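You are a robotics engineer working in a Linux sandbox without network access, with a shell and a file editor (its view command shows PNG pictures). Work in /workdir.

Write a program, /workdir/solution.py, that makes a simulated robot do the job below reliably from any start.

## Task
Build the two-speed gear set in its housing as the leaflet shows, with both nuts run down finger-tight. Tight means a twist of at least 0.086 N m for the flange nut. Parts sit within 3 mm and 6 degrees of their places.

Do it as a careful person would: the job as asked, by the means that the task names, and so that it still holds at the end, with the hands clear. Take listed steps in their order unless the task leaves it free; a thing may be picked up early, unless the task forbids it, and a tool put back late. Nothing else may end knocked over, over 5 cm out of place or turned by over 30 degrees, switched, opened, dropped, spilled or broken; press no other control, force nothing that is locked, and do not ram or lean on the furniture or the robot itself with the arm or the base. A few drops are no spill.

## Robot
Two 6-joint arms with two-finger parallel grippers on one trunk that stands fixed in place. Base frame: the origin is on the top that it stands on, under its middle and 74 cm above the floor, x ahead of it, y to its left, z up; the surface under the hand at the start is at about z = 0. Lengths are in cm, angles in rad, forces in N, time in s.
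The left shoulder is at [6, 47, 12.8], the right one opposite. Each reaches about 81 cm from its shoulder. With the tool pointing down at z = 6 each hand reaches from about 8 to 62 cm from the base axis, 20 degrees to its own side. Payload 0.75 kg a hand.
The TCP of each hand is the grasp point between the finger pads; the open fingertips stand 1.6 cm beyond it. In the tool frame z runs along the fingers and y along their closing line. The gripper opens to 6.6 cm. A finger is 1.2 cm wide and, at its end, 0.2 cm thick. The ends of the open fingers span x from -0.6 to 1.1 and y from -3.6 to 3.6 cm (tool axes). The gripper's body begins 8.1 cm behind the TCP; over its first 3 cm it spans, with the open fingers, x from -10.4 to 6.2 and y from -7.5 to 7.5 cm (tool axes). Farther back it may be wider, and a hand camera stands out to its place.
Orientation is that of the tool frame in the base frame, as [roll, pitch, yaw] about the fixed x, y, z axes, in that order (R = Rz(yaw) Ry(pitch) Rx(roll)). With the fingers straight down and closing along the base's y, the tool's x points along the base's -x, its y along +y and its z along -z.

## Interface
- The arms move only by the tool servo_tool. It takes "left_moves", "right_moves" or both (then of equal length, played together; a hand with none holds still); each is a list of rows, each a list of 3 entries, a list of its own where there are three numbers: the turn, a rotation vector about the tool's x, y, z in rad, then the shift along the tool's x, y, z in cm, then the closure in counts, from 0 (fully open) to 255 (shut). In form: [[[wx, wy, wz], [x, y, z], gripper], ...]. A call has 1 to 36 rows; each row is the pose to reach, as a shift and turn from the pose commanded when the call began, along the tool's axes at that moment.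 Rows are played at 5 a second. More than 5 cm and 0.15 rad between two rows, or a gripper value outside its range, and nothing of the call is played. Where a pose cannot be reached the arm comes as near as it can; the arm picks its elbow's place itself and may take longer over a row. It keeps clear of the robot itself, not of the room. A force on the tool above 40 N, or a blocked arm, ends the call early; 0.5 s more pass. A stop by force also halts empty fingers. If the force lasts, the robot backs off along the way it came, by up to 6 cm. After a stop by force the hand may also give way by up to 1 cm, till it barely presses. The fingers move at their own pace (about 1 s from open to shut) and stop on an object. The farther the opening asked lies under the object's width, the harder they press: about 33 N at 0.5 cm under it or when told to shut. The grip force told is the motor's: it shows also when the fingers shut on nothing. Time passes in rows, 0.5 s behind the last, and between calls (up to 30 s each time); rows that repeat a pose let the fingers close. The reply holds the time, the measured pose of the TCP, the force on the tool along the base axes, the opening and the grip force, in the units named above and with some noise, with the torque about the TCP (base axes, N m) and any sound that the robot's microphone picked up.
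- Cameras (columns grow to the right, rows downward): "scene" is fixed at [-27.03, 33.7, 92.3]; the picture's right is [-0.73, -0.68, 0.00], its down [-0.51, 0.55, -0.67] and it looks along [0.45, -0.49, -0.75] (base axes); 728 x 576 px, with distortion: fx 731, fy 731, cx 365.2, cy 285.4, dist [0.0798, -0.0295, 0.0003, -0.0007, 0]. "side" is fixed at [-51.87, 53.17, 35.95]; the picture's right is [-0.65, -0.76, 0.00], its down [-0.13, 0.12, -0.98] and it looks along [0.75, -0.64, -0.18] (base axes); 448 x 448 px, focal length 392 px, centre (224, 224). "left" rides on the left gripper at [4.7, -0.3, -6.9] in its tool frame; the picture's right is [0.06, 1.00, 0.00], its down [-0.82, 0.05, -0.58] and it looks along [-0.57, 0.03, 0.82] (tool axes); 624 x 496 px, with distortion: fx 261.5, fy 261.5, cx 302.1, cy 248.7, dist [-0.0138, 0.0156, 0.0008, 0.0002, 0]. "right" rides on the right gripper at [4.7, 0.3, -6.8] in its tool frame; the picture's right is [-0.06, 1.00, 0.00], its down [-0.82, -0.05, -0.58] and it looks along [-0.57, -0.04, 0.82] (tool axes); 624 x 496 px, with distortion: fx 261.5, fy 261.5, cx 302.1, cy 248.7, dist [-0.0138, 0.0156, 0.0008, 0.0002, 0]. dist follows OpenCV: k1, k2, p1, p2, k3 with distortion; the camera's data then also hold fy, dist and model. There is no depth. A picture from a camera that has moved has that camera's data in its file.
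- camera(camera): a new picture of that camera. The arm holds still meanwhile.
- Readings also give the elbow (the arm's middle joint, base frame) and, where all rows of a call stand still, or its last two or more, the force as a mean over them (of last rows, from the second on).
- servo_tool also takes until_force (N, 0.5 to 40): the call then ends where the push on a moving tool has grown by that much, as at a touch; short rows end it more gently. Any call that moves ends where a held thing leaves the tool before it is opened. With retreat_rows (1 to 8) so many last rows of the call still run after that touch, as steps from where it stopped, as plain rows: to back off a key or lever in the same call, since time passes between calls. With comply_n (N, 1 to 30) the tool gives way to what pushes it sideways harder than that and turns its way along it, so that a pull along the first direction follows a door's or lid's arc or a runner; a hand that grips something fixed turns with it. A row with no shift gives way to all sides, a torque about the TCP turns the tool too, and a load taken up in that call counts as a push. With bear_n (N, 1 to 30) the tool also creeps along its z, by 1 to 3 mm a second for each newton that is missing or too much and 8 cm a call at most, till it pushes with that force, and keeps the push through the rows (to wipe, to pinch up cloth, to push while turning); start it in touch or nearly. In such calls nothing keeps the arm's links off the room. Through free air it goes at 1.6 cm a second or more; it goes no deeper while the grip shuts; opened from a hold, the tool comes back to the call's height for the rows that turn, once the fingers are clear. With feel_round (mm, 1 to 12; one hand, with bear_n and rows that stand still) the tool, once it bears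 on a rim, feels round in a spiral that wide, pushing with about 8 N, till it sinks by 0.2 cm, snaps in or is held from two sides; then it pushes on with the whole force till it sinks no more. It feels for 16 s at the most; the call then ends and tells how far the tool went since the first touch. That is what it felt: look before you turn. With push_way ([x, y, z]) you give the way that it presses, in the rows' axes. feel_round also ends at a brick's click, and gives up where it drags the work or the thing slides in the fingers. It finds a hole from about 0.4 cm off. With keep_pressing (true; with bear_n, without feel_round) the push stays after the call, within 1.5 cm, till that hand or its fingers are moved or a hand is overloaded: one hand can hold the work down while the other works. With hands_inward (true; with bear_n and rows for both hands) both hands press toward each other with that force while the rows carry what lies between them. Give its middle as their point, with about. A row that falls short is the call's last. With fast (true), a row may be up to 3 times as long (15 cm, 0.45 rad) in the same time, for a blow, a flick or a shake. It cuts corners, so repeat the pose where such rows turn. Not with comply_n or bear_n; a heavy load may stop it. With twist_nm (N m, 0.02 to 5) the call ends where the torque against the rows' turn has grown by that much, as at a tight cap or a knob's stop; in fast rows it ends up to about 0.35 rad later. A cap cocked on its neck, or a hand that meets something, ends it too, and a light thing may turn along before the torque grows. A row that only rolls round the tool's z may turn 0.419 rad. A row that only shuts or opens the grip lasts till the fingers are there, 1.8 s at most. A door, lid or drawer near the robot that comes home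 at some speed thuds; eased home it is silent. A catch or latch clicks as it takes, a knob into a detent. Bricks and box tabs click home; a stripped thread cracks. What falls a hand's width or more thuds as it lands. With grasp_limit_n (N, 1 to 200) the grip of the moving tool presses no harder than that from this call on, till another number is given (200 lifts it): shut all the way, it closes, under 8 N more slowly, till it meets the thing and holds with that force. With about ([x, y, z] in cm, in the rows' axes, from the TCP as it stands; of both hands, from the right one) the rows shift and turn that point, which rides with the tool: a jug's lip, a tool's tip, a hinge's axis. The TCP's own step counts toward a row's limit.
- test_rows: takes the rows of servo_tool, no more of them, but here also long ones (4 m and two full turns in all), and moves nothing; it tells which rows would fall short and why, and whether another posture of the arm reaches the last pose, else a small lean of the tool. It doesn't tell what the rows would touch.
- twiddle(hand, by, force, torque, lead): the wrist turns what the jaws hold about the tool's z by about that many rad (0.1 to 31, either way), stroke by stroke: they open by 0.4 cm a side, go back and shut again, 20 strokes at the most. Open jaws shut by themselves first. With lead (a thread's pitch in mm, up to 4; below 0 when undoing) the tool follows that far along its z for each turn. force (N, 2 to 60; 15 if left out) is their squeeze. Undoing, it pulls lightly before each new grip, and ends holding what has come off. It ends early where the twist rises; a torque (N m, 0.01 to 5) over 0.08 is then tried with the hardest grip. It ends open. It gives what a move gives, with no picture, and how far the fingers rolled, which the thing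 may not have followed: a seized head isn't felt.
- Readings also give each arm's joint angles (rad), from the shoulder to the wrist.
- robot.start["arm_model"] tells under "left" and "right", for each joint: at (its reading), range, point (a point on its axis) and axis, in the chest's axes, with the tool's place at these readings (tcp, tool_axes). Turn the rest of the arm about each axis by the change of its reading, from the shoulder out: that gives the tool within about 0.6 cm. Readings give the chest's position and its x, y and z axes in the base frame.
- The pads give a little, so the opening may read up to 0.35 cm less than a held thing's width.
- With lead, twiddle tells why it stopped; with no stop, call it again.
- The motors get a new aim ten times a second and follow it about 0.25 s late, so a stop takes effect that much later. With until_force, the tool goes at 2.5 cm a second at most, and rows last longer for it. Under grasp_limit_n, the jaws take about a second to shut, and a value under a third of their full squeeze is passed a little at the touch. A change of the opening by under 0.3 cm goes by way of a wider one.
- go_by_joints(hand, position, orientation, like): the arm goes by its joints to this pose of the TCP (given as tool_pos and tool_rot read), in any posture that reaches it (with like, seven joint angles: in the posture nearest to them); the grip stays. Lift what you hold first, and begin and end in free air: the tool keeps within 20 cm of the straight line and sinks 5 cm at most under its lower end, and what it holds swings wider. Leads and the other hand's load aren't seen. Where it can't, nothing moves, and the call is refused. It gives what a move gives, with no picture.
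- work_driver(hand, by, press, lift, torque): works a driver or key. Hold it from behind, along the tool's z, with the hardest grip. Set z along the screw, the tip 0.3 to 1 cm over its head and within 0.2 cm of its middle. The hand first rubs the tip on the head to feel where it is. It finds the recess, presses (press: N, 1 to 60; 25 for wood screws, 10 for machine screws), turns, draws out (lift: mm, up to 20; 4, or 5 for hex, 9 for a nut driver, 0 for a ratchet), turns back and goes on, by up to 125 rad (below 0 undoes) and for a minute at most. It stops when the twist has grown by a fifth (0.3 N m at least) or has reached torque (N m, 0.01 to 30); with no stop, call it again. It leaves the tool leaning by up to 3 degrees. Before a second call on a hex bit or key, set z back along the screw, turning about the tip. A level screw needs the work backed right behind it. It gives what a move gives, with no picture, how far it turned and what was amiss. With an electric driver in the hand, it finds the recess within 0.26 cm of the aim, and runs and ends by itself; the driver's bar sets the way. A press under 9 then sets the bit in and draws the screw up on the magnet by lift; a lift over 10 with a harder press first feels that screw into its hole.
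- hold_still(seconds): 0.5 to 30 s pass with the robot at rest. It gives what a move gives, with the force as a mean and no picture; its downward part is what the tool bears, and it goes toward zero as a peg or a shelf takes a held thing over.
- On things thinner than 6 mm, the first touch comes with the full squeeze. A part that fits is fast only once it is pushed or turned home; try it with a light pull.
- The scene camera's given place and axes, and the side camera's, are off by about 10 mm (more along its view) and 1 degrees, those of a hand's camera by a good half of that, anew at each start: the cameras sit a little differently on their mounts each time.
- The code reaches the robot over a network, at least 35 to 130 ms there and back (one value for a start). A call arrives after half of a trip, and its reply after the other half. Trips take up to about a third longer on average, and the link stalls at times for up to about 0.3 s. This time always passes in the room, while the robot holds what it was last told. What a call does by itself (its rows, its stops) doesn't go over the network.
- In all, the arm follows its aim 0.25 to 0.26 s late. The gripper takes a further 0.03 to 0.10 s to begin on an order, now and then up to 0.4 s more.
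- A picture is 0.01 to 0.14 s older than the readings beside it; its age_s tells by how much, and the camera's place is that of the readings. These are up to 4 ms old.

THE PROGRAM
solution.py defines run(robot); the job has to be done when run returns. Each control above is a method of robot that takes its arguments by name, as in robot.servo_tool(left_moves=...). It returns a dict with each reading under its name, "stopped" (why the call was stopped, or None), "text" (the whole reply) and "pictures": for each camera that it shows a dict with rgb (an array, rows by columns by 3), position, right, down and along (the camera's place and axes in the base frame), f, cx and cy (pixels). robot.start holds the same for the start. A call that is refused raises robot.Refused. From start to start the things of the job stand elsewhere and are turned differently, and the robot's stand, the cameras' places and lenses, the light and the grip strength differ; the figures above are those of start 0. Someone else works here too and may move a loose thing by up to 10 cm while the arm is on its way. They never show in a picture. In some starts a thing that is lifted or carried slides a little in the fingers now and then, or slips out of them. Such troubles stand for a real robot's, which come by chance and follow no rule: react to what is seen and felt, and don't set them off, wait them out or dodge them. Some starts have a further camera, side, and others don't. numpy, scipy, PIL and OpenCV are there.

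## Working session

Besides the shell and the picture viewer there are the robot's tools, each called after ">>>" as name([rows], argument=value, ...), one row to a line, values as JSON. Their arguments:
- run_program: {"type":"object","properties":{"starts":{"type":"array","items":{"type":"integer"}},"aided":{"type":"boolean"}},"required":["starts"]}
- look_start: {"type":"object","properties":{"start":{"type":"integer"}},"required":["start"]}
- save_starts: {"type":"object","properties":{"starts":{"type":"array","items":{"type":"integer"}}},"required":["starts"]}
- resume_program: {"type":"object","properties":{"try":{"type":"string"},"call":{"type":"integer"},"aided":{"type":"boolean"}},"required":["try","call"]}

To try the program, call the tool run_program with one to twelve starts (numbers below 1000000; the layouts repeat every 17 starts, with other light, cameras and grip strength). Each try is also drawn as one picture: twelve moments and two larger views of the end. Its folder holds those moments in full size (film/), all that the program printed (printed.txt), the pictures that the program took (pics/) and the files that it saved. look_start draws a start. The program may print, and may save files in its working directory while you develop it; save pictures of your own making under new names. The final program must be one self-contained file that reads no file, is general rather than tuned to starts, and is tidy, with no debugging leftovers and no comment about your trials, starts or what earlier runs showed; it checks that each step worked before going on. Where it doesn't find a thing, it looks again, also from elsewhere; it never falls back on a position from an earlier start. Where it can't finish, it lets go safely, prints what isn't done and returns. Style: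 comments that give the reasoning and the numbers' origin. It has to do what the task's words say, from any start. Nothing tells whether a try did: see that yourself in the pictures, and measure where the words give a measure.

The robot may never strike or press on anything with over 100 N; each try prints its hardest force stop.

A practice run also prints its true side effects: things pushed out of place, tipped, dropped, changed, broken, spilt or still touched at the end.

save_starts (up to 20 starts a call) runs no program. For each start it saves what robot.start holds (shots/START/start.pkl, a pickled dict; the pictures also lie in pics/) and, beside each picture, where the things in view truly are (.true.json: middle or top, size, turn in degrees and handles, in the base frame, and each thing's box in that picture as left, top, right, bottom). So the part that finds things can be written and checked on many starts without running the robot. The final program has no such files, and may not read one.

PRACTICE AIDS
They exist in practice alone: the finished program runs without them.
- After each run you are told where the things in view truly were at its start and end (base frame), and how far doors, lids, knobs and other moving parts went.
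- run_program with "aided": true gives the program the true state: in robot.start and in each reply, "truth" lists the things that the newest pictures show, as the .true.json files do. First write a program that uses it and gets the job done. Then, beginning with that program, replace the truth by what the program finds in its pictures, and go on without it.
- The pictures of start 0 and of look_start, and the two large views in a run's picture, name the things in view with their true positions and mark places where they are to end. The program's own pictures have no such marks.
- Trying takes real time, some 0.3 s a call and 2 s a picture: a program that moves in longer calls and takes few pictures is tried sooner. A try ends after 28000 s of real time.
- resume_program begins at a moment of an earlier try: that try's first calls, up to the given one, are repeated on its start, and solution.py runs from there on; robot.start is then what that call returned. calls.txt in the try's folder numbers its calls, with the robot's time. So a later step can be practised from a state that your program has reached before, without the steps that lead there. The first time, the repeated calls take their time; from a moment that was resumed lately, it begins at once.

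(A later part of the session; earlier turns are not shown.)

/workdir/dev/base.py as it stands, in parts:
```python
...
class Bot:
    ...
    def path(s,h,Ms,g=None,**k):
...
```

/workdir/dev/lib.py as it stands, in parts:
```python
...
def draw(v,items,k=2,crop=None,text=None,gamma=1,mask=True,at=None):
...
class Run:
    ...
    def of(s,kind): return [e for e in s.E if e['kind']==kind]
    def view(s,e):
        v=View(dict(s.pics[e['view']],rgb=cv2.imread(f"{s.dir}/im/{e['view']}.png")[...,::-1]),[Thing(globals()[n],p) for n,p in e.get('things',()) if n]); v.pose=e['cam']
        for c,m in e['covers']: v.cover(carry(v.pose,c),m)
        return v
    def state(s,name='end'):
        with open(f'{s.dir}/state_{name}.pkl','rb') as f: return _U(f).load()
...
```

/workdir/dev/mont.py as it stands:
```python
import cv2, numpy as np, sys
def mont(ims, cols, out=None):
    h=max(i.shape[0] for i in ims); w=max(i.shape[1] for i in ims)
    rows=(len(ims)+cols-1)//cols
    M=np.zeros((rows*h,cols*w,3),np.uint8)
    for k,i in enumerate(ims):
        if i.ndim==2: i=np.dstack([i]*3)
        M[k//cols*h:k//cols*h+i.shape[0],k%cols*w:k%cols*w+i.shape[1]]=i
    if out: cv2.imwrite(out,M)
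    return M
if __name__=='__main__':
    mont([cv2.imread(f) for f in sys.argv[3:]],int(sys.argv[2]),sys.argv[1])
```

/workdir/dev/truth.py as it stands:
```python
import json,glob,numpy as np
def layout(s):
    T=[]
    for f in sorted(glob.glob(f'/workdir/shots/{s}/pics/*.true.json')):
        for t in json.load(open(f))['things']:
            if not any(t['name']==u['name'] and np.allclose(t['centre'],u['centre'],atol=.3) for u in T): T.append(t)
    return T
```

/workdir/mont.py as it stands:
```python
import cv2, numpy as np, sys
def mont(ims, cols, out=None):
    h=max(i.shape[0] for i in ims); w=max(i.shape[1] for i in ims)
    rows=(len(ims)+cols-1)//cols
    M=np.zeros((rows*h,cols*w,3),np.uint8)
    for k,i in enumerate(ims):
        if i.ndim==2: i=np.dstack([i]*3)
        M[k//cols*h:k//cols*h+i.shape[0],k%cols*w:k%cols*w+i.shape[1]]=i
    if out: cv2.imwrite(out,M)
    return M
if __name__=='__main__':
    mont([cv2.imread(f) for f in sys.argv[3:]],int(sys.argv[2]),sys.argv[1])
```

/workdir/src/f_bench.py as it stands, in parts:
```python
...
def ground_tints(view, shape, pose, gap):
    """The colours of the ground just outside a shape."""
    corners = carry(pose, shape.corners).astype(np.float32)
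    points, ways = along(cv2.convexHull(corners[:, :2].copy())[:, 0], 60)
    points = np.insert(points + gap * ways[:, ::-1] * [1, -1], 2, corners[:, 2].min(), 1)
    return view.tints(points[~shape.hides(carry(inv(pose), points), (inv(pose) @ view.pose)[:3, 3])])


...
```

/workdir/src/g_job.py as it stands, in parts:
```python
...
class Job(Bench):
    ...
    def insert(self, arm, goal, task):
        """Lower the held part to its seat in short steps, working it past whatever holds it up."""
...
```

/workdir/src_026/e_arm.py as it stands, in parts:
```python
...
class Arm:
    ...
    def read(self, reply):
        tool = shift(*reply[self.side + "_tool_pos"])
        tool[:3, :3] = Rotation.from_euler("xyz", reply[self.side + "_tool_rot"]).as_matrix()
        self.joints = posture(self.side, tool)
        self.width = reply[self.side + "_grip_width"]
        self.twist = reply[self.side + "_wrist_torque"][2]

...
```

```bash
cd /workdir; for r in 028_start4 028_start6; do W=230 ./lg $r | sed -n '/STATE 0/,$p' | grep -v ' fly \|grasp off'; done
```

```text
[55 113s] STATE 0
[55 113s] LAY spacer sleeve 4.469 [32.7 -33.4] 0.78
[58 119s] examine [(0.91, 128, ([ 0.14, -0.36, -0.09, -0.01, 0.01, -0. ]))]
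[60 122s] examine [(0.6, 126, ([0.01, 0.03, 0.08, 0. , 0. , 0. ]))]
[61 123s] gripped 2.08 [0.3 2.5 0.8 5.7 -2.3 10.9]
[67 137s] strays [(0.96, 102, ([ 33.15, -35.7 , 1.08]), 1.56), (0.51, 129, ([ 32.34, -34.64, 0.06]), 0.01), (0.48, 128, ([ 32.96, -34.65, 0.16]), 0.03)] ['spacer sleeve [32.6, -34.8] z[-0.4, 2.7] tilt90 yaw-167.0']
[69 144s] checked 0.936 0.654 0.723 [33.2 -35.7 0.8] 1.531 ERR [3.5 0.3 -2.2] tilt90 yaw0
[69 144s] FOUND spacer sleeve 1.531 ERR [3.5 0.3 -2.2] tilt90 yaw0
[69 144s] RELAY 4.532 right [14.0 12.0] 0.0 0.78
[71 169s] examine [(0.75, 131, ([-0.08, 0.07, -0.21, -0.01, 0.02, 0. ]))]
[73 172s] examine [(0.74, 107, ([-0.09, -0.01, -0.01, -0. , 0.04, 0. ]))]
[74 174s] gripped 2.08 [-1.7 -0.4 0.2 -2.6 39.8 -3.7]
[77 182s] bring -0.4 [0.6 -1.0 4.3 -2.7 -3.6 0.4] 2.08
[80 185s] RELAID ['spacer sleeve [14.0, 12.1] z[0.0, 2.1] tilt179 yaw158.0']
[80 185s] STATE 1
[80 185s] LAY shift collar 4.748 [31.1 -28.6] 0.78
[82 190s] examine []
[82 190s] TROUBLE the shift collar is not where it was seen ['grooved shift collar [23.6, -8.9] z[0.0, 2.0] tilt0 yaw-156.0']
[82 190s] STATE 2
[82 190s] TROUBLE min() iterable argument is empty ['flange nut [40.9, 15.3] z[0.0, 1.0] tilt0 yaw118.0']
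[82 190s] STATE 3
[82 190s] TROUBLE min() iterable argument is empty ['shift fork [49.8, -3.4] z[0.0, 2.4] tilt0 yaw-69.0']
[82 190s] STATE 4
[82 190s] LAY shift rail 4.762 [32.9 32.6] 0.78
[85 227s] examine [(0.8, 66, ([ 0.06, 0.04, 0. , -0. , 0.01, 0. ]))]
[87 230s] examine [(0.77, 66, ([-0.04, 0.04, -0. , 0. , 0. , -0. ]))]
[88 231s] gripped 0.65 [0.1 -0.1 0.0 2.8 9.3 0.6]
[94 242s] strays [(0.69, 73, ([33.5 , 33.03, 0.46]), 1.57), (0.46, 64, ([31.62, 42.05, 0.38]), 1.57), (0.45, 61, ([30.35, 39.21, 0.38]), 1.57)] ['shift rail [41.0, 22.5] z[0.4, 7.2] tilt0 yaw92.0']
[96 253s] checked 0.0 0.466 0.629 [33.1 33.4 -1.8] 1.49 ERR [-96.6 138.0 -53.4] tilt0 yaw0
[98 255s] strays [(0.72, 74, ([29.8 , 38.89, 0.42]), 1.57), (0.66, 72, ([16.13, 44.51, 0.35]), 1.57), (0.6, 83, ([15.72, 48.32, 0.45]), 1.57)] ['shift rail [41.0, 22.5] z[0.4, 7.2] tilt0 yaw92.0']
[101 268s] checked 0.0 0.351 0.629 [29.9 38.7 -1.4] 1.407 ERR [-94.0 133.2 -45.9] tilt0 yaw0
[103 270s] strays [(0.91, 29, ([39.22, 26.95, 0.38]), 1.57), (0.9, 27, ([39.18, 24.9 , 0.39]), 1.57), (0.88, 33, ([38.7 , 34.41, 1.75]), 1.6)] ['shift rail [41.0, 22.5] z[0.4, 7.2] tilt0 yaw92.0']
[106 283s] checked 0.3 0.0 0.436 [39.3 27.0 0.4] 1.57 ERR [-17.7 78.9 -34.1] tilt0 yaw0
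[108 286s] strays [(0.9, 25, ([39.15, 34.39, 0.4 ]), 1.57), (0.85, 34, ([38.61, 34.26, 1.59]), 1.57), (0.84, 20, ([39.39, 20.95, 0.4 ]), 1.57)] ['shift rail [41.0, 22.5] z[0.4, 7.2] tilt0 yaw92.0']
[110 296s] checked 0.3 0.0 0.354 [39.1 34.3 0.4] 1.571 ERR [-17.7 83.9 -34.1] tilt0 yaw0
[112 300s] strays [(0.79, 73, ([33.2 , 33.15, 0.17]), 1.55), (0.66, 31, ([42.97, 26.09, 0.4 ]), 1.57), (0.64, 31, ([42.74, 25.56, 1.61]), 1.57)] ['shift rail [41.0, 22.5] z[0.4, 7.2] tilt0 yaw92.0']
[115 312s] checked 0.0 0.511 0.629 [33.4 32.9 -0.9] 1.552 ERR [-93.6 133.4 -46.8] tilt0 yaw0
[117 315s] strays [(0.86, 28, ([39.1 , 26.01, 0.39]), 1.57), (0.82, 33, ([38.58, 32.68, 1.59]), 1.57), (0.79, 28, ([38.6 , 23.87, 1.59]), 1.57)] ['shift rail [41.0, 22.5] z[0.4, 7.2] tilt0 yaw92.0']
[120 328s] checked 0.3 0.0 0.349 [39.2 25.9 0.4] 1.571 ERR [-17.8 67.7 -34.0] tilt0 yaw0
[122 330s] strays [(0.42, 49, ([42.12, 38.63, 0.44]), 1.57), (0.38, 37, ([48.69, 39.52, 0.38]), 1.57), (0.35, 46, ([50.9 , 38.56, 0.4 ]), 1.57)] ['shift rail [41.0, 22.5] z[0.4, 7.2] tilt0 yaw92.0']
[124 340s] strays [(0.7, 73, ([ 8.05, 36.61, 0.4 ]), 1.57), (0.65, 82, ([ 0.23, 36.19, 0.28]), 1.57), (0.64, 82, ([ 3.29, 36.59, 0.41]), 1.57)] ['shift rail [41.0, 22.5] z[0.4, 7.2] tilt0 yaw92.0']
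[127 353s] checked 0.411 0.386 0.384 [8.4 36.1 0.4] 1.572 ERR [-360.3 135.5 -33.9] tilt0 yaw0
[129 357s] strays [(0.73, 74, ([55.48, 13.92, 0.4 ]), 1.57), (0.71, 60, ([54.64, 11.17, 0.3 ]), 1.57), (0.7, 73, ([54.55, 13.16, 0.3 ]), 1.57)] ['shift rail [41.0, 22.5] z[0.4, 7.2] tilt0 yaw92.0']
[131 369s] checked 0.0 0.356 0.443 [56.1 13.6 1.6] 1.777 ERR [155.1 -56.2 -29.5] tilt0 yaw0
[133 372s] strays [(0.49, 32, ([29.08, 18. , 0.4 ]), 1.57), (0.43, 69, ([44.4 , 12.52, 1.6 ]), 1.56), (0.42, 58, ([31.57, 12.71, 9.23]), 1.4)] ['shift rail [41.0, 22.5] z[0.4, 7.2] tilt0 yaw92.0']
[136 385s] found shift collar [24.0 -9.2 -0.2] 0.789
[136 385s] strays [(0.73, 36, ([24.35, 3.78, 0. ]), 1.56), (0.63, 67, ([33.3 , 18.26, 1.63]), 1.57), (0.6, 30, ([28.46, 17.35, 0.38]), 1.57)] ['shift rail [41.0, 22.5] z[0.4, 7.2] tilt0 yaw92.0']
[138 397s] checked 0.316 0.434 0.294 [24.4 3.6 -0.0] 1.56 ERR [-166.1 -155.4 -37.6] tilt0 yaw0
[140 401s] strays [(0.68, 82, ([16.12, 49.14, 0.34]), 1.57), (0.67, 82, ([16.14, 49.11, 1.58]), 1.57), (0.67, 82, ([16.09, 51.55, 0.34]), 1.57)] ['shift rail [41.0, 22.5] z[0.4, 7.2] tilt0 yaw92.0']
[142 413s] checked 0.386 0.392 0.36 [16.7 49.7 0.3] 1.57 ERR [-242.4 237.7 -34.6] tilt0 yaw0
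[144 416s] strays [(0.45, 25, ([43.37, 28.21, 0.4 ]), 1.57), (0.4, 65, ([37.41, 24.42, 1.61]), 1.57), (0.38, 25, ([43.34, 20.81, 1.65]), 1.57)] ['shift rail [41.0, 22.5] z[0.4, 7.2] tilt0 yaw92.0']
[146 427s] strays [(0.82, 71, ([55.47, 16.73, 0.46]), 1.57), (0.78, 72, ([55.22, 10.82, 0.9 ]), 1.56), (0.78, 82, ([55.48, 12.06, 0.47]), 1.57)] ['shift rail [41.0, 22.5] z[0.4, 7.2] tilt0 yaw92.0']
[149 441s] checked 0.0 0.239 0.443 [55.4 15.3 2.7] 2.376 ERR [143.4 -95.7 -35.3] tilt0 yaw0
[152 447s] strays [(0.33, 73, ([ 34.07, -32.01, 0.38]), 1.57), (0.32, 31, ([ 39.33, -33.13, 0.4 ]), 1.57), (0.32, 40, ([ 13.32, -28.67, 0.41]), 1.57)] ['shift rail [41.0, 22.5] z[0.4, 7.2] tilt0 yaw92.0']
[154 457s] strays [(0.74, 67, ([54.63, -6.41, 0.31]), 1.57), (0.56, 73, ([ 55.57, -15.68, 0.4 ]), 1.57), (0.54, 73, ([ 55.56, -12.17, 0.37]), 1.57)] ['shift rail [41.0, 22.5] z[0.4, 7.2] tilt0 yaw92.0']
[156 467s] checked 0.0 0.424 0.341 [55.6 -6.1 0.4] 1.567 ERR [145.6 -252.0 -34.2] tilt0 yaw0
[158 470s] strays [(0.44, 66, ([20.48, -4.03, 0.26]), 1.44), (0.43, 45, ([ 17.74, -24.71, 1.59]), 1.57), (0.41, 57, ([ 17.4 , -24.85, 0.39]), 1.57)] ['shift rail [41.0, 22.5] z[0.4, 7.2] tilt0 yaw92.0']
[160 480s] strays [(0.4, 63, ([ 51.09, -46.35, 0.38]), 1.57), (0.32, 29, ([ 26.49, -44.23, 0.39]), 1.57), (0.32, 30, ([ 24.74, -43.96, 0.39]), 1.57)] ['shift rail [41.0, 22.5] z[0.4, 7.2] tilt0 yaw92.0']
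[162 488s] strays [(0.74, 64, ([ 54.69, -20.47, 0.37]), 1.57), (0.7, 73, ([ 54.67, -22.13, 0.39]), 1.57), (0.63, 32, ([ 40.35, -26.61, 0.41]), 1.57)] ['shift rail [41.0, 22.5] z[0.4, 7.2] tilt0 yaw92.0']
[164 498s] checked 0.0 0.364 0.489 [55.6 -19.9 -1.7] 1.681 ERR [145.4 -390.4 -58.5] tilt0 yaw0
[169 507s] strays [(0.66, 83, ([12.08, 37.97, 0.39]), 1.57), (0.47, 83, ([10.23, 36.51, 0.31]), 1.57), (0.41, 60, ([ 9.09, 56.35, 1.56]), 1.57)] ['shift rail [41.0, 22.5] z[0.4, 7.2] tilt0 yaw92.0']
[171 519s] checked 0.429 0.367 0.404 [12.1 37.7 0.4] 1.572 ERR [-265.7 176.2 -34.0] tilt0 yaw0
[173 523s] strays [(0.36, 33, ([35.54, 30.98, 0.39]), 1.57), (0.34, 55, ([35.12, 36.44, 0.41]), 1.57), (0.3, 30, ([34.23, 51.26, 0.39]), 1.57)] ['shift rail [41.0, 22.5] z[0.4, 7.2] tilt0 yaw92.0']
[175 533s] strays [(0.67, 56, ([54.61, 21.17, 0.35]), 1.57), (0.64, 42, ([38.14, 31.32, 1.59]), 1.57), (0.51, 23, ([43.35, 24.81, 0.39]), 1.57)] ['shift rail [41.0, 22.5] z[0.4, 7.2] tilt0 yaw92.0']
[178 546s] checked 0.351 0.358 0.33 [54.5 20.7 0.3] 1.568 ERR [135.5 -51.9 -34.4] tilt0 yaw0
[180 549s] strays [(0.61, 31, ([29.2 , 17.98, 0.39]), 1.57), (0.52, 31, ([26.9 , 17.8 , 0.41]), 1.57), (0.37, 42, ([25.84, 14.88, 1.52]), 1.57)] ['shift rail [41.0, 22.5] z[0.4, 7.2] tilt0 yaw92.0']
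[183 562s] checked 0.0 0.0 0.435 [29.1 17.4 0.7] 1.558 ERR [-84.9 -50.9 -30.7] tilt0 yaw0
[185 565s] strays [(0.54, 79, ([18.08, 23.6 , 0.41]), 1.57), (0.5, 73, ([18.73, 10.93, 0.4 ]), 1.57), (0.46, 52, ([17.69, 7.2 , 0.39]), 1.57)] ['shift rail [41.0, 22.5] z[0.4, 7.2] tilt0 yaw92.0']
[187 574s] strays [(0.82, 81, ([16.13, 49.02, 0.46]), 1.57), (0.72, 51, ([31.46, 18.11, 1.55]), 1.57), (0.62, 47, ([17.7 , 43.56, 1.62]), 1.57)] ['shift rail [41.0, 22.5] z[0.4, 7.2] tilt0 yaw92.0']
[190 587s] checked 0.357 0.521 0.326 [16.7 48.9 0.5] 1.573 ERR [-242.9 229.8 -33.4] tilt0 yaw0
[192 590s] strays [(0.83, 73, ([ 16.85, -44.18, 0.33]), 1.57), (0.77, 73, ([ 16.86, -42.78, 0.38]), 1.57), (0.73, 68, ([ 12.66, -38.59, 0.33]), 1.57)] ['shift rail [41.0, 22.5] z[0.4, 7.2] tilt0 yaw92.0']
[194 600s] checked 0.466 0.466 0.442 [17.1 -44.5 0.3] 1.57 ERR [-238.2 -703.6 -34.4] tilt0 yaw0
[196 603s] strays [(0.7, 73, ([ 55.5 , -14.7 , 0.47]), 1.57), (0.65, 74, ([ 54.54, -13.82, 0.38]), 1.57), (0.64, 74, ([ 54.63, -19.41, 0.36]), 1.57)] ['shift rail [41.0, 22.5] z[0.4, 7.2] tilt0 yaw92.0']
[199 615s] checked 0.0 0.455 0.375 [55.5 -14.8 0.5] 1.572 ERR [145.7 -406.9 -33.2] tilt0 yaw0
[201 618s] strays [(0.7, 81, ([ 16.89, -48.93, 0.4 ]), 1.57), (0.65, 73, ([ 15.62, -41.65, 0.36]), 1.57), (0.65, 82, ([ 10.15, -35.56, 0.28]), 1.57)] ['shift rail [41.0, 22.5] z[0.4, 7.2] tilt0 yaw92.0']
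[204 630s] checked 0.409 0.385 0.382 [17.2 -49.2 0.4] 1.572 ERR [-238.7 -683.3 -34.2] tilt0 yaw0
[204 630s] TROUBLE not found: shift rail ['shift rail [41.0, 22.5] z[0.4, 7.2] tilt0 yaw92.0']
[204 630s] STATE 5
[204 630s] LAY output shaft 4.921 [17.9 9.9] 0.78
[206 636s] examine [(0.82, 136, ([ 0.05, 0.02, 0.01, 0.01, -0. , -0. ]))]
[208 638s] examine [(0.71, 136, ([-0. , 0.01, 0.01, 0.01, -0. , -0. ]))]
[210 641s] gripped 1.07 [0.3 0.9 -0.7 3.5 2.4 1.1]
[216 654s] strays [(0.66, 89, ([17.95, 19.56, 1.02]), 1.64), (0.52, 115, ([17.89, 10.11, 1.01]), 1.63), (0.51, 96, ([24.59, 12.33, 2.35]), 1.63)] ['output shaft [41.0, 27.5] z[0.9, 9.1] tilt0 yaw-12.0']
[218 663s] checked 0.61 0.337 0.421 [18.0 19.6 1.1] 1.621 ERR [-227.8 -120.4 -40.7] tilt0 yaw0
[221 669s] strays [(0.73, 114, ([18.75, 10.37, 1.1 ]), 1.63), (0.7, 89, ([24.75, 3.34, 2.42]), 1.49), (0.54, 72, ([24.84, 12.17, 2.41]), 1.63)] ['output shaft [41.0, 27.5] z[0.9, 9.1] tilt0 yaw-12.0']
[224 682s] checked 0.74 0.442 0.461 [18.8 10.3 1.2] 1.621 ERR [-226.7 -131.5 -39.8] tilt0 yaw0
[226 684s] strays [(0.82, 62, ([24.93, 15.15, 1.68]), 1.3), (0.73, 133, ([18.49, 10.19, 1.02]), 1.64), (0.71, 82, ([-0.6 , 12.88, 3.46]), 1.63)] ['output shaft [41.0, 27.5] z[0.9, 9.1] tilt0 yaw-12.0']
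[229 697s] checked 0.282 0.438 0.252 [25.0 15.3 1.7] 1.298 ERR [-161.9 -161.9 -22.2] tilt0 yaw0
[231 700s] strays [(0.74, 132, ([19.06, 10.32, 1.01]), 1.63), (0.63, 76, ([24.5 , 13.8 , 2.32]), 1.63), (0.61, 136, ([17.92, 19.8 , 1.02]), 1.64)] ['output shaft [41.0, 27.5] z[0.9, 9.1] tilt0 yaw-12.0']
[233 712s] checked 0.703 0.422 0.444 [18.7 10.2 1.2] 1.632 ERR [-226.9 -131.8 -40.0] tilt0 yaw0
[233 712s] FOUND output shaft 1.621 ERR [-226.7 -131.5 -39.8] tilt0 yaw0
[233 712s] STATE 6
[233 712s] LAY input shaft 4.816 [22.6 28.4] 0.92
[236 720s] examine [(0.83, 77, ([ 0.06, 0.09, -0.01, -0. , 0.01, -0.42]))]
[238 723s] examine [(0.84, 194, ([ 0.01, -0.27, -0.01, -0.01, 0.01, -0.02]))]
[240 725s] gripped 1.07 [-0.4 0.7 0.6 2.1 1.4 2.8]
[246 738s] strays [(1.01, 177, ([22.55, 28.41, 1.13]), 1.63), (0.75, 202, ([33.72, 31.6 , 1.15]), 1.63), (0.7, 162, ([28.82, 39.85, 1.05]), 1.63)] ['input shaft [41.0, 32.5] z[0.9, 9.1] tilt0 yaw-25.0']
[248 749s] checked 1.043 0.743 0.783 [22.5 28.5 1.1] 1.62 ERR [-202.8 -77.0 -40.7] tilt0 yaw-27
[248 749s] FOUND input shaft 1.62 ERR [-202.8 -77.0 -40.7] tilt0 yaw-27
[248 749s] STATE 7
[58 124s] STATE 0
[58 124s] LAY spacer sleeve 4.756 [16.2 32.5] 0.78
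[60 129s] examine [(0.82, 130, ([ 0.06, 0.07, 0.24, -0.01, -0.01, 0. ]))]
[62 132s] examine [(0.85, 96, ([-0. , -0.07, -0.01, 0. , 0. , 0. ]))]
[63 133s] gripped 2.06 [-0.2 -1.3 0.5 8.8 7.4 -0.3]
[69 144s] strays [(0.95, 100, ([18.25, 32. , 1.12]), 1.58), (0.7, 140, ([17.61, 33.55, 1.42]), 1.55), (0.69, 130, ([17.59, 32.85, 0.34]), 0.21)] ['spacer sleeve [17.9, 32.2] z[-0.4, 2.7] tilt90 yaw-106.0']
[71 151s] checked 0.955 0.655 0.744 [18.3 32.0 1.0] 1.579 ERR [-6.0 0.4 -1.0] tilt90 yaw0
[71 151s] FOUND spacer sleeve 1.579 ERR [-6.0 0.4 -1.0] tilt90 yaw0
[71 151s] RELAY 5.235 left [34.0 32.0] 1.571 1.571
[74 180s] examine [(0.69, 139, ([ 0.14, 0.05, 0. , -0. , -0. , -0. ]))]
[76 183s] examine [(0.81, 137, ([ 0.08, 0. , 0.12, 0.01, -0.03, 0. ]))]
[77 185s] gripped 2.08 [-0.6 1.3 1.4 15.1 -23.6 0.6]
[80 191s] bring 0.691 [-2.2 0.3 0.4 0.9 -1.7 2.1] 2.08
[83 194s] RELAID ['spacer sleeve [34.0, 31.1] z[-0.4, 2.6] tilt90 yaw-40.0']
[83 194s] STATE 1
[83 194s] LAY shift collar 4.39 [18.0 -22.7] 0.78
[86 204s] examine [(0.81, 113, ([ 0.1 , 0.04, 0.14, -0.01, -0.01, -0. ]))]
[88 206s] examine [(0.67, 124, ([-0.01, -0.12, 0.09, -0.01, 0.01, -0. ]))]
[92 211s] gripped 3.08 [1.0 -0.3 0.9 2.0 -1.3 -4.7]
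[98 225s] strays [(0.83, 84, ([ 17.87, -23.25, 1.72]), 1.57), (0.71, 138, ([ 18.55, -23.72, -0.06]), 0.01), (0.69, 53, ([23.8 , -8.05, 0.84]), 1.05)] ['grooved shift collar [18.8, -23.7] z[-0.5, 3.7] tilt90 yaw-129.0']
[100 236s] checked 0.755 0.455 0.473 [18.1 -22.9 1.7] 1.575 ERR [1.2 1.9 1.2] tilt90 yaw0
[102 238s] strays [(0.89, 94, ([ 18.11, -22.8 , 1.65]), 1.59), (0.66, 135, ([ 19.02, -23.32, -0.09]), 0.01), (0.65, 132, ([ 18.82, -23.58, -0.19]), 0.01)] ['grooved shift collar [18.8, -23.7] z[-0.5, 3.7] tilt90 yaw-129.0']
[105 252s] checked 0.662 0.362 0.633 [18.2 -22.9 1.4] 1.505 ERR [1.6 1.3 -1.6] tilt90 yaw0
[107 254s] strays [(0.66, 129, ([23.18, -9.59, 1.57]), 1.1), (0.58, 121, ([ 22.66, -10.54, 2.48]), 1.28), (0.47, 84, ([ 26.35, -10.09, 4.37]), 2.02)] ['grooved shift collar [18.8, -23.7] z[-0.5, 3.7] tilt90 yaw-129.0']
[110 267s] checked 0.311 0.293 0.288 [22.5 -10.6 2.0] 1.382 ERR [47.2 131.2 6.2] tilt90 yaw0
[110 267s] FOUND shift collar 1.575 ERR [1.2 1.9 1.2] tilt90 yaw0
[110 267s] RELAY 4.839 right [38.0 -32.0] 0.0 0.78
[113 297s] examine [(0.74, 127, ([-0.01, 0.08, -0.1 , -0.01, 0.01, -0. ]))]
[115 300s] examine [(0.72, 128, ([-0.02, 0.01, 0.07, 0.01, -0.02, 0. ]))]
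[116 301s] gripped 3.08 [-0.8 -0.1 -0.4 7.7 -18.6 0.5]
[119 311s] bring -0.4 [1.7 -0.8 6.3 -7.3 -16.9 -4.1] 3.08
[122 313s] RELAID ['grooved shift collar [38.1, -32.1] z[0.0, 2.0] tilt0 yaw-82.0']
[122 313s] STATE 2
[122 313s] TROUBLE min() iterable argument is empty ['flange nut [13.0, 10.3] z[0.0, 1.0] tilt0 yaw-125.0']
[122 313s] STATE 3
[122 313s] LAY shift fork 4.628 [21.8 18.2] 0.6
[124 322s] examine []
[124 322s] TROUBLE the shift fork is not where it was seen ['shift fork [12.3, -26.6] z[0.0, 2.4] tilt0 yaw-59.0']
[124 322s] STATE 4
[124 322s] LAY shift rail 5.458 [34.6 20.3] 0.92
[128 332s] examine [(0.72, 67, ([ 0.04, 0.02, 0. , 0. , -0. , -0. ]))]
[130 335s] examine [(0.79, 66, ([-0. , -0.04, -0. , -0. , -0. , 0. ]))]
[131 336s] gripped 0.68 [0.6 -1.3 0.7 -9.9 -4.0 -1.4]
[137 349s] strays [(0.58, 80, ([39.25, 25.41, 0.4 ]), 1.58), (0.39, 73, ([16.53, 9.06, 0.39]), 1.57), (0.34, 73, ([35.87, 21.97, 0.38]), 1.57)] ['shift rail [37.4, 22.6] z[-0.1, 1.0] tilt90 yaw134.0']
[139 360s] checked 0.581 0.558 0.636 [39.3 25.6 0.5] 1.575 ERR [-5.3 6.1 0.7] tilt90 yaw0
[141 362s] strays [(0.94, 55, ([16.03, 43.84, 0.38]), 1.57), (0.55, 82, ([39.2 , 25.45, 0.36]), 1.57), (0.48, 61, ([30.3 , 14.52, 1.54]), 1.57)] ['shift rail [37.4, 22.6] z[-0.1, 1.0] tilt90 yaw134.0']
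[143 375s] checked 0.485 0.627 0.453 [16.4 42.9 0.4] 1.57 ERR [-234.1 178.9 -0.0] tilt90 yaw0
[145 378s] strays [(0.69, 48, ([38.95, 25.1 , 0.41]), 1.57), (0.48, 57, ([32.85, 19.07, 0.42]), 1.57), (0.38, 36, ([48.03, 18.12, 0.37]), 1.57)] ['shift rail [37.4, 22.6] z[-0.1, 1.0] tilt90 yaw134.0']
[148 392s] checked 0.613 0.59 0.602 [39.1 25.5 0.5] 1.569 ERR [-7.0 4.7 1.1] tilt90 yaw0
[150 395s] strays [(0.69, 29, ([38.17, 15.88, 1.58]), 1.57), (0.67, 42, ([38.27, 14.05, 1.57]), 1.57), (0.65, 16, ([38.81, 11.96, 0.4 ]), 1.57)] ['shift rail [37.4, 22.6] z[-0.1, 1.0] tilt90 yaw134.0']
[152 406s] checked 0.586 0.286 0.303 [38.1 16.0 1.6] 1.571 ERR [7.3 -99.6 12.1] tilt90 yaw0
[154 408s] strays [(0.71, 14, ([38.23, 9.56, 1.6 ]), 1.57), (0.63, 55, ([32.13, 9.8 , -0.01]), 1.47), (0.52, 44, ([18.48, 9.78, 0.4 ]), 1.57)] ['shift rail [37.4, 22.6] z[-0.1, 1.0] tilt90 yaw134.0']
[157 422s] checked 0.3 0.0 0.167 [38.4 9.6 1.6] 1.571 ERR [8.2 -96.3 12.0] tilt90 yaw0
[159 424s] strays [(0.99, 82, ([55.9 , 9.57, 0.5 ]), 1.59), (0.92, 66, ([56.06, 3.77, 0.46]), 1.57), (0.86, 72, ([56.02, 5.63, 0.46]), 1.57)] ['shift rail [37.4, 22.6] z[-0.1, 1.0] tilt90 yaw134.0']
[162 438s] checked 0.0 0.649 0.5 [56.1 9.2 0.6] 1.586 ERR [186.5 -99.5 1.4] tilt90 yaw0
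[164 441s] strays [(0.54, 44, ([46.13, 23.72, 0.38]), 1.57), (0.48, 82, ([55.27, 25.23, 0.4 ]), 1.57), (0.45, 64, ([30.49, 24.73, 0.39]), 1.57)] ['shift rail [37.4, 22.6] z[-0.1, 1.0] tilt90 yaw134.0']
[166 450s] strays [(1.01, 64, ([55.66, 9.79, 0.44]), 1.57), (0.77, 74, ([34.07, 19.53, 0.37]), 1.57), (0.68, 48, ([38.64, 11.64, 2.35]), 1.47)] ['shift rail [37.4, 22.6] z[-0.1, 1.0] tilt90 yaw134.0']
[168 461s] checked 0.0 0.658 0.489 [56.1 9.3 0.4] 1.574 ERR [186.6 -99.0 -0.3] tilt90 yaw0
[170 464s] strays [(0.65, 82, ([56.92, 47.07, 0.4 ]), 1.59), (0.64, 67, ([30.31, 60.09, 0.43]), 1.57), (0.64, 73, ([42.35, 60.18, 0.41]), 1.57)] ['shift rail [37.4, 22.6] z[-0.1, 1.0] tilt90 yaw134.0']
[172 474s] checked 0.0 0.268 0.557 [56.4 47.5 -0.3] 1.469 ERR [189.3 215.3 -3.6] tilt90 yaw0
[172 474s] FOUND shift rail 1.569 ERR [-7.0 4.7 1.1] tilt90 yaw0
[172 474s] STATE 5
[172 474s] LAY output shaft 4.797 [17.2 12.6] 0.92
[174 479s] examine [(0.66, 79, ([ 0.12, 0.03, 0.04, -0. , 0.01, 0. ]))]
[176 481s] examine [(0.67, 131, ([-0.05, -0.08, -0.03, 0.02, 0. , 0. ]))]
[177 482s] gripped 1.06 [1.4 -1.1 1.8 12.0 -0.8 -1.1]
[184 497s] strays [(0.71, 43, ([40.21, 25.87, 1.07]), 1.62), (0.59, 72, ([ 8.95, 15.01, 1.09]), 1.62), (0.47, 84, ([18.21, 11.99, 1.12]), 1.63)] ['output shaft [12.9, 13.4] z[-0.5, 2.1] tilt94 yaw70.0']
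[186 507s] checked 0.534 0.283 0.234 [39.9 26.3 1.1] 1.617 ERR [240.7 99.9 1.1] tilt94 yaw0
[189 512s] strays [(0.79, 111, ([16.63, 12.51, 1.12]), 1.63), (0.58, 92, ([37.6 , 4.83, 1.05]), 1.64), (0.57, 141, ([ 7.87, 15.68, 0.96]), 1.63)] ['output shaft [12.9, 13.4] z[-0.5, 2.1] tilt94 yaw70.0']
[191 523s] checked 0.549 0.508 0.393 [16.6 12.5 1.4] 1.626 ERR [-1.4 4.3 4.0] tilt94 yaw0
[193 526s] strays [(0.41, 107, ([16.66, 12.4 , 1.12]), 1.63), (0.39, 94, ([23.59, 0.67, 3.48]), 1.63), (0.38, 127, ([ 7.92, 15.7 , 1. ]), 1.64)] ['output shaft [12.9, 13.4] z[-0.5, 2.1] tilt94 yaw70.0']
[195 537s] strays [(0.65, 69, ([24.58, 5.29, 2.3 ]), 1.63), (0.62, 76, ([32.18, 3.6 , 1.13]), 1.63), (0.61, 93, ([25.46, 2.35, 1.07]), 1.63)] ['output shaft [12.9, 13.4] z[-0.5, 2.1] tilt94 yaw70.0']
[197 547s] checked 0.233 0.398 0.165 [24.9 4.7 2.3] 1.628 ERR [120.5 -128.0 12.8] tilt94 yaw0
[199 550s] strays [(0.75, 60, ([ 9.17, 15.22, 1.13]), 1.63), (0.7, 96, ([17.98, 12.11, 1.1 ]), 1.63), (0.64, 76, ([24.59, 3.5 , 2.17]), 1.62)] ['output shaft [12.9, 13.4] z[-0.5, 2.1] tilt94 yaw70.0']
[201 562s] checked 0.406 0.382 0.34 [8.2 15.2 1.1] 1.63 ERR [-8.1 5.8 0.4] tilt94 yaw0
[203 564s] strays [(0.62, 132, ([18.99, 10.82, 0.35]), 1.39), (0.57, 134, ([11.96, 14.76, 0.62]), 1.39), (0.52, 112, ([16.53, 12.41, 1.1 ]), 1.62)] ['output shaft [12.9, 13.4] z[-0.5, 2.1] tilt94 yaw70.0']
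[206 576s] checked 0.443 0.161 0.143 [19.6 10.6 0.3] 1.389 ERR [72.0 -67.6 2.9] tilt94 yaw0
[208 580s] strays [(0.74, 74, ([56.13, 1.65, 1.11]), 1.62), (0.65, 135, ([55.47, 18.09, 1.21]), 1.64), (0.55, 99, ([54.96, 1.95, 1.15]), 1.63)] ['output shaft [12.9, 13.4] z[-0.5, 2.1] tilt94 yaw70.0']
[210 591s] checked 0.0 0.376 0.282 [56.7 1.9 1.1] 1.622 ERR [439.1 -156.2 0.9] tilt94 yaw0
[212 595s] strays [(0.89, 39, ([ 7.47, 15.68, 1.13]), 1.63), (0.6, 84, ([17.64, 12.27, 1.04]), 1.63), (0.5, 113, ([13.58, 39.21, 2.28]), 1.63)] ['output shaft [12.9, 13.4] z[-0.5, 2.1] tilt94 yaw70.0']
[214 606s] checked 0.685 0.537 0.407 [7.7 15.7 1.3] 1.628 ERR [-13.9 8.2 2.7] tilt94 yaw0
[214 606s] FOUND output shaft 1.628 ERR [-13.9 8.2 2.7] tilt94 yaw0
[214 606s] STATE 6
[214 606s] LAY input shaft 4.839 [18.2 19.5] 0.92
[216 610s] examine [(0.84, 102, ([ 0.04, -0.14, 0.06, -0. , 0.01, -0.44]))]
[218 614s] examine [(0.8, 194, ([-0.37, 0.07, 0.09, -0.01, 0.01, -0. ]))]
[220 616s] gripped 1.04 [0.1 0.8 -1.5 3.9 0.2 -1.4]
[226 630s] strays [(1.05, 175, ([18.03, 19.65, 1.28]), 1.63), (0.88, 63, ([16.94, 12.92, 1.13]), 1.65), (0.74, 55, ([16.83, 12.76, 2.22]), 1.65)] ['input shaft [22.4, 20.7] z[-0.4, 2.1] tilt94 yaw-146.0']
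[228 642s] checked 1.021 0.721 0.762 [18.0 19.7 1.2] 1.632 ERR [-4.9 1.5 1.4] tilt94 yaw-18
[228 642s] FOUND input shaft 1.632 ERR [-4.9 1.5 1.4] tilt94 yaw-18
[228 642s] STATE 7
```

```bash
cd /workdir && cat > t.py <<'E'
import sys; sys.path.insert(0,'/workdir/dev')
exec(open('/workdir/dev/lib.py').read())
ims=[]
for run,ids in (('028_start4',(96,224,248)),('028_start6',(100,139,191))):
    R=Run(run)
    for n in ids:
        F=[e for e in R.of('fit') if e['view'].startswith('%d_'%n)]
        sh=F[-1]['shape']; e=max([e for e in F if e['shape']==sh],key=lambda e:e['fit'][1])
        v=R.view(e); ims.append(draw(v,[(globals()[sh],e['fit'][0])],3.2,620,text='%d %.2f'%(n,e['fit'][1])))
        job=R.state(0); arm=[a for a in job.arms if a.side in e['view']][0]
        t=ground_tints(v,globals()[sh],e['fit'][0],.2)-arm.table_tint; print(n,np.percentile(t[:,0],[10,50,90]),np.percentile(t[:,1]+t[:,2],[10,50,90]),np.percentile(t[:,1]-t[:,2],[10,50,90]))
mont(ims,3,'v/a.png')
E
python t.py
```

```text
96 [-0.436 -0.103  0.044] [0.007 0.027 0.038] [0.001 0.016 0.034]
224 [-0.874 -0.418 -0.198] [-0.029  0.01   0.071] [0.004 0.03  0.05 ]
248 [-0.146  0.087  0.186] [-0.004  0.037  0.056] [-0.01  -0.001  0.004]
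100 [-0.99  -0.626 -0.431] [-0.012  0.01   0.024] [-0.006  0.004  0.013]
139 [-0.174 -0.067  0.031] [0.013 0.031 0.07 ] [0.007 0.031 0.068]
191 [-0.334 -0.05   0.077] [-0.016 -0.001  0.09 ] [-0.012 -0.003  0.035]
```

View /workdir/v/a.png

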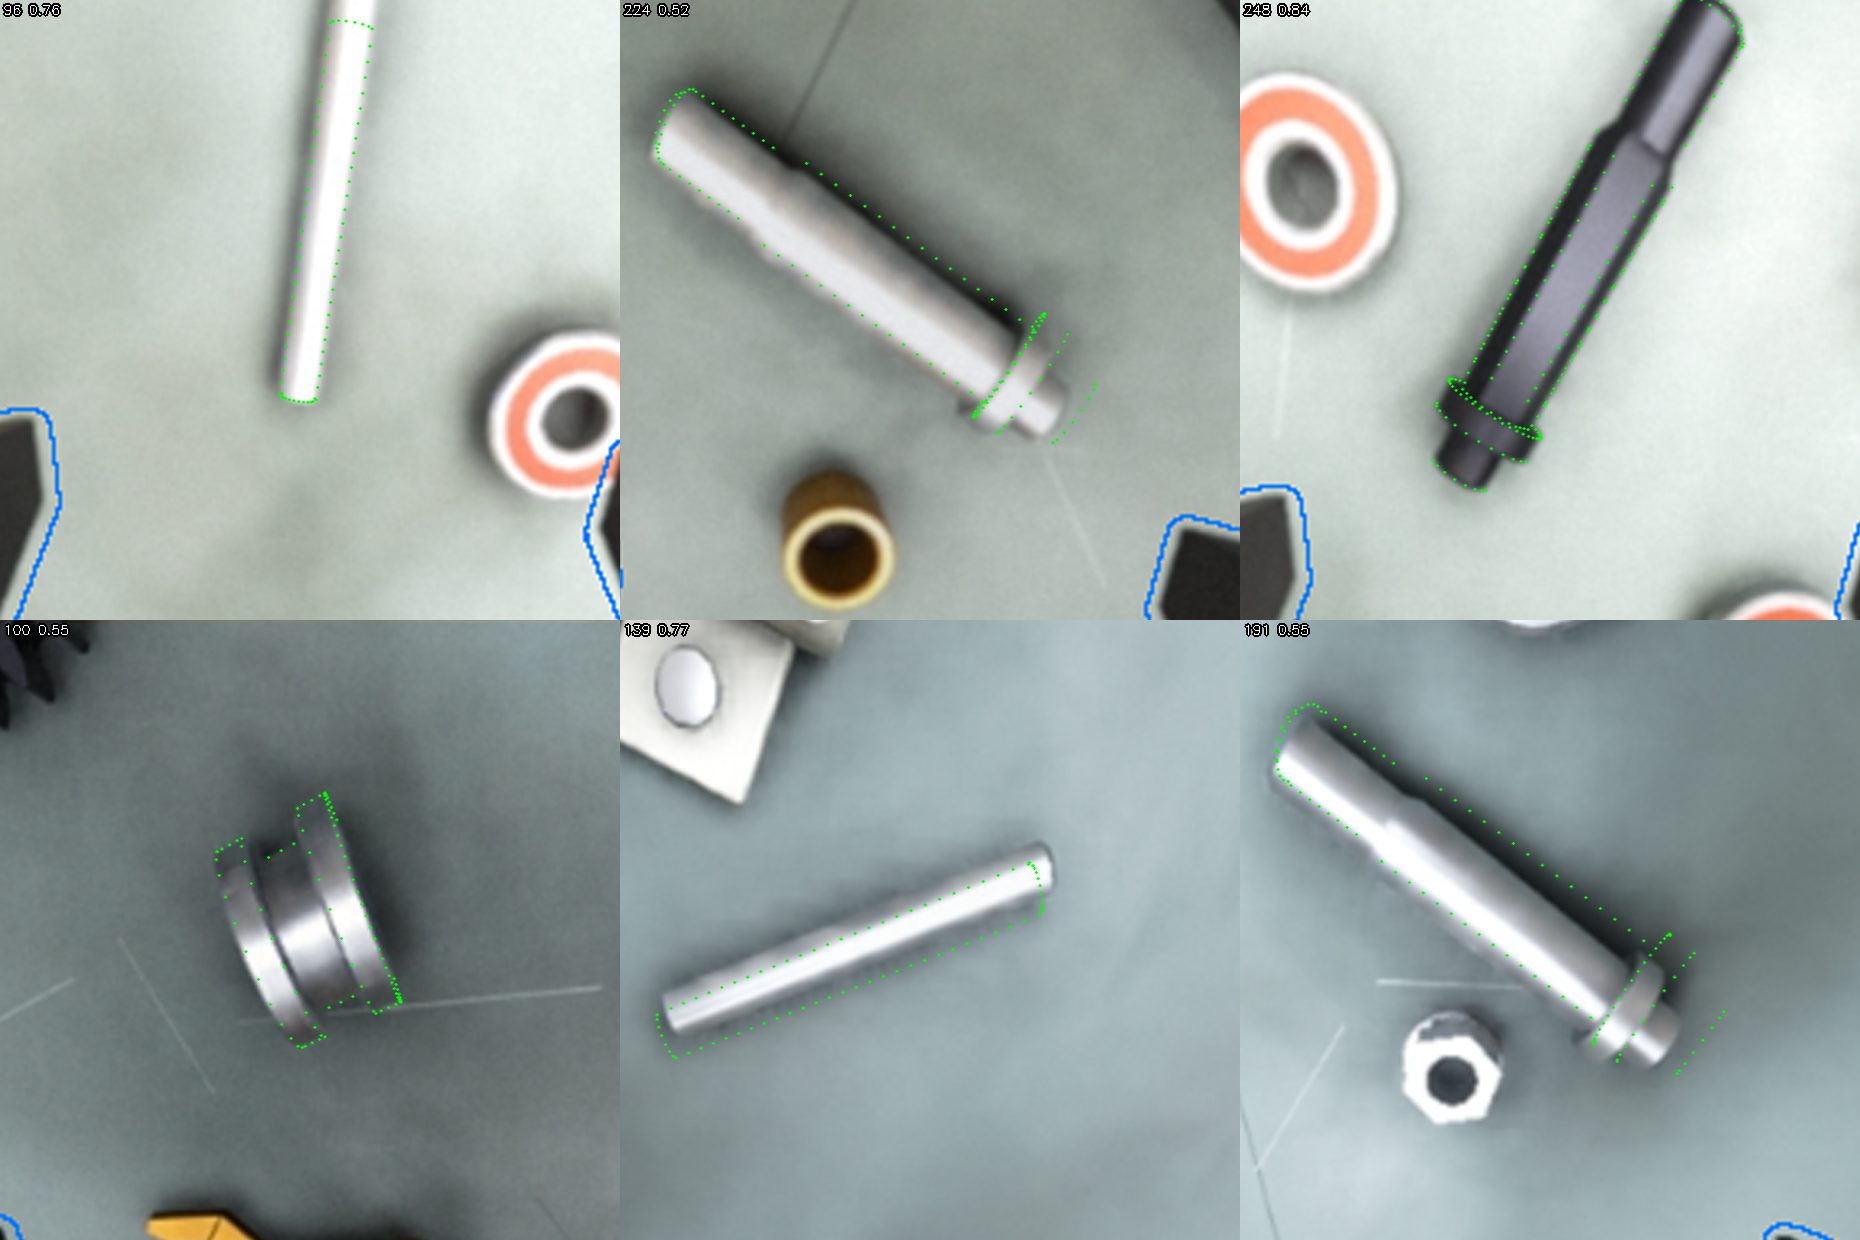

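```bash
cd /workdir && cat > t.py <<'E'
import sys; sys.path.insert(0,'/workdir/dev')
exec(open('/workdir/dev/lib.py').read())
ims=[]
for run,ids in (('028_start4',(96,224,248)),('028_start6',(100,139,191))):
    R=Run(run)
    for n in ids:
        e=[e for e in R.of('look') if e['view'].startswith('%d_'%n)][0]
        v=R.view(e)
        job=R.state(0); arm=[a for a in job.arms if a.side in e['view']][0]
        L=np.log(cv2.GaussianBlur(v.image,(0,0),.7)+3); h=L[...,0]+L[...,2]-2*L[...,1]-arm.table_tint[1:].sum(); print(arm.table_tint)
        ims.append(cv2.applyColorMap(np.clip((h+.1)/.4*255,0,255).astype('u1'),cv2.COLORMAP_TURBO))
mont(ims,3,'v/a.png')
E
python t.py
```

```text
[ 5.245 -0.06  -0.043]
[ 5.245 -0.06  -0.043]
[ 5.245 -0.06  -0.043]
[ 4.965 -0.105  0.001]
[ 5.07  -0.116  0.018]
[ 5.07  -0.116  0.018]
```

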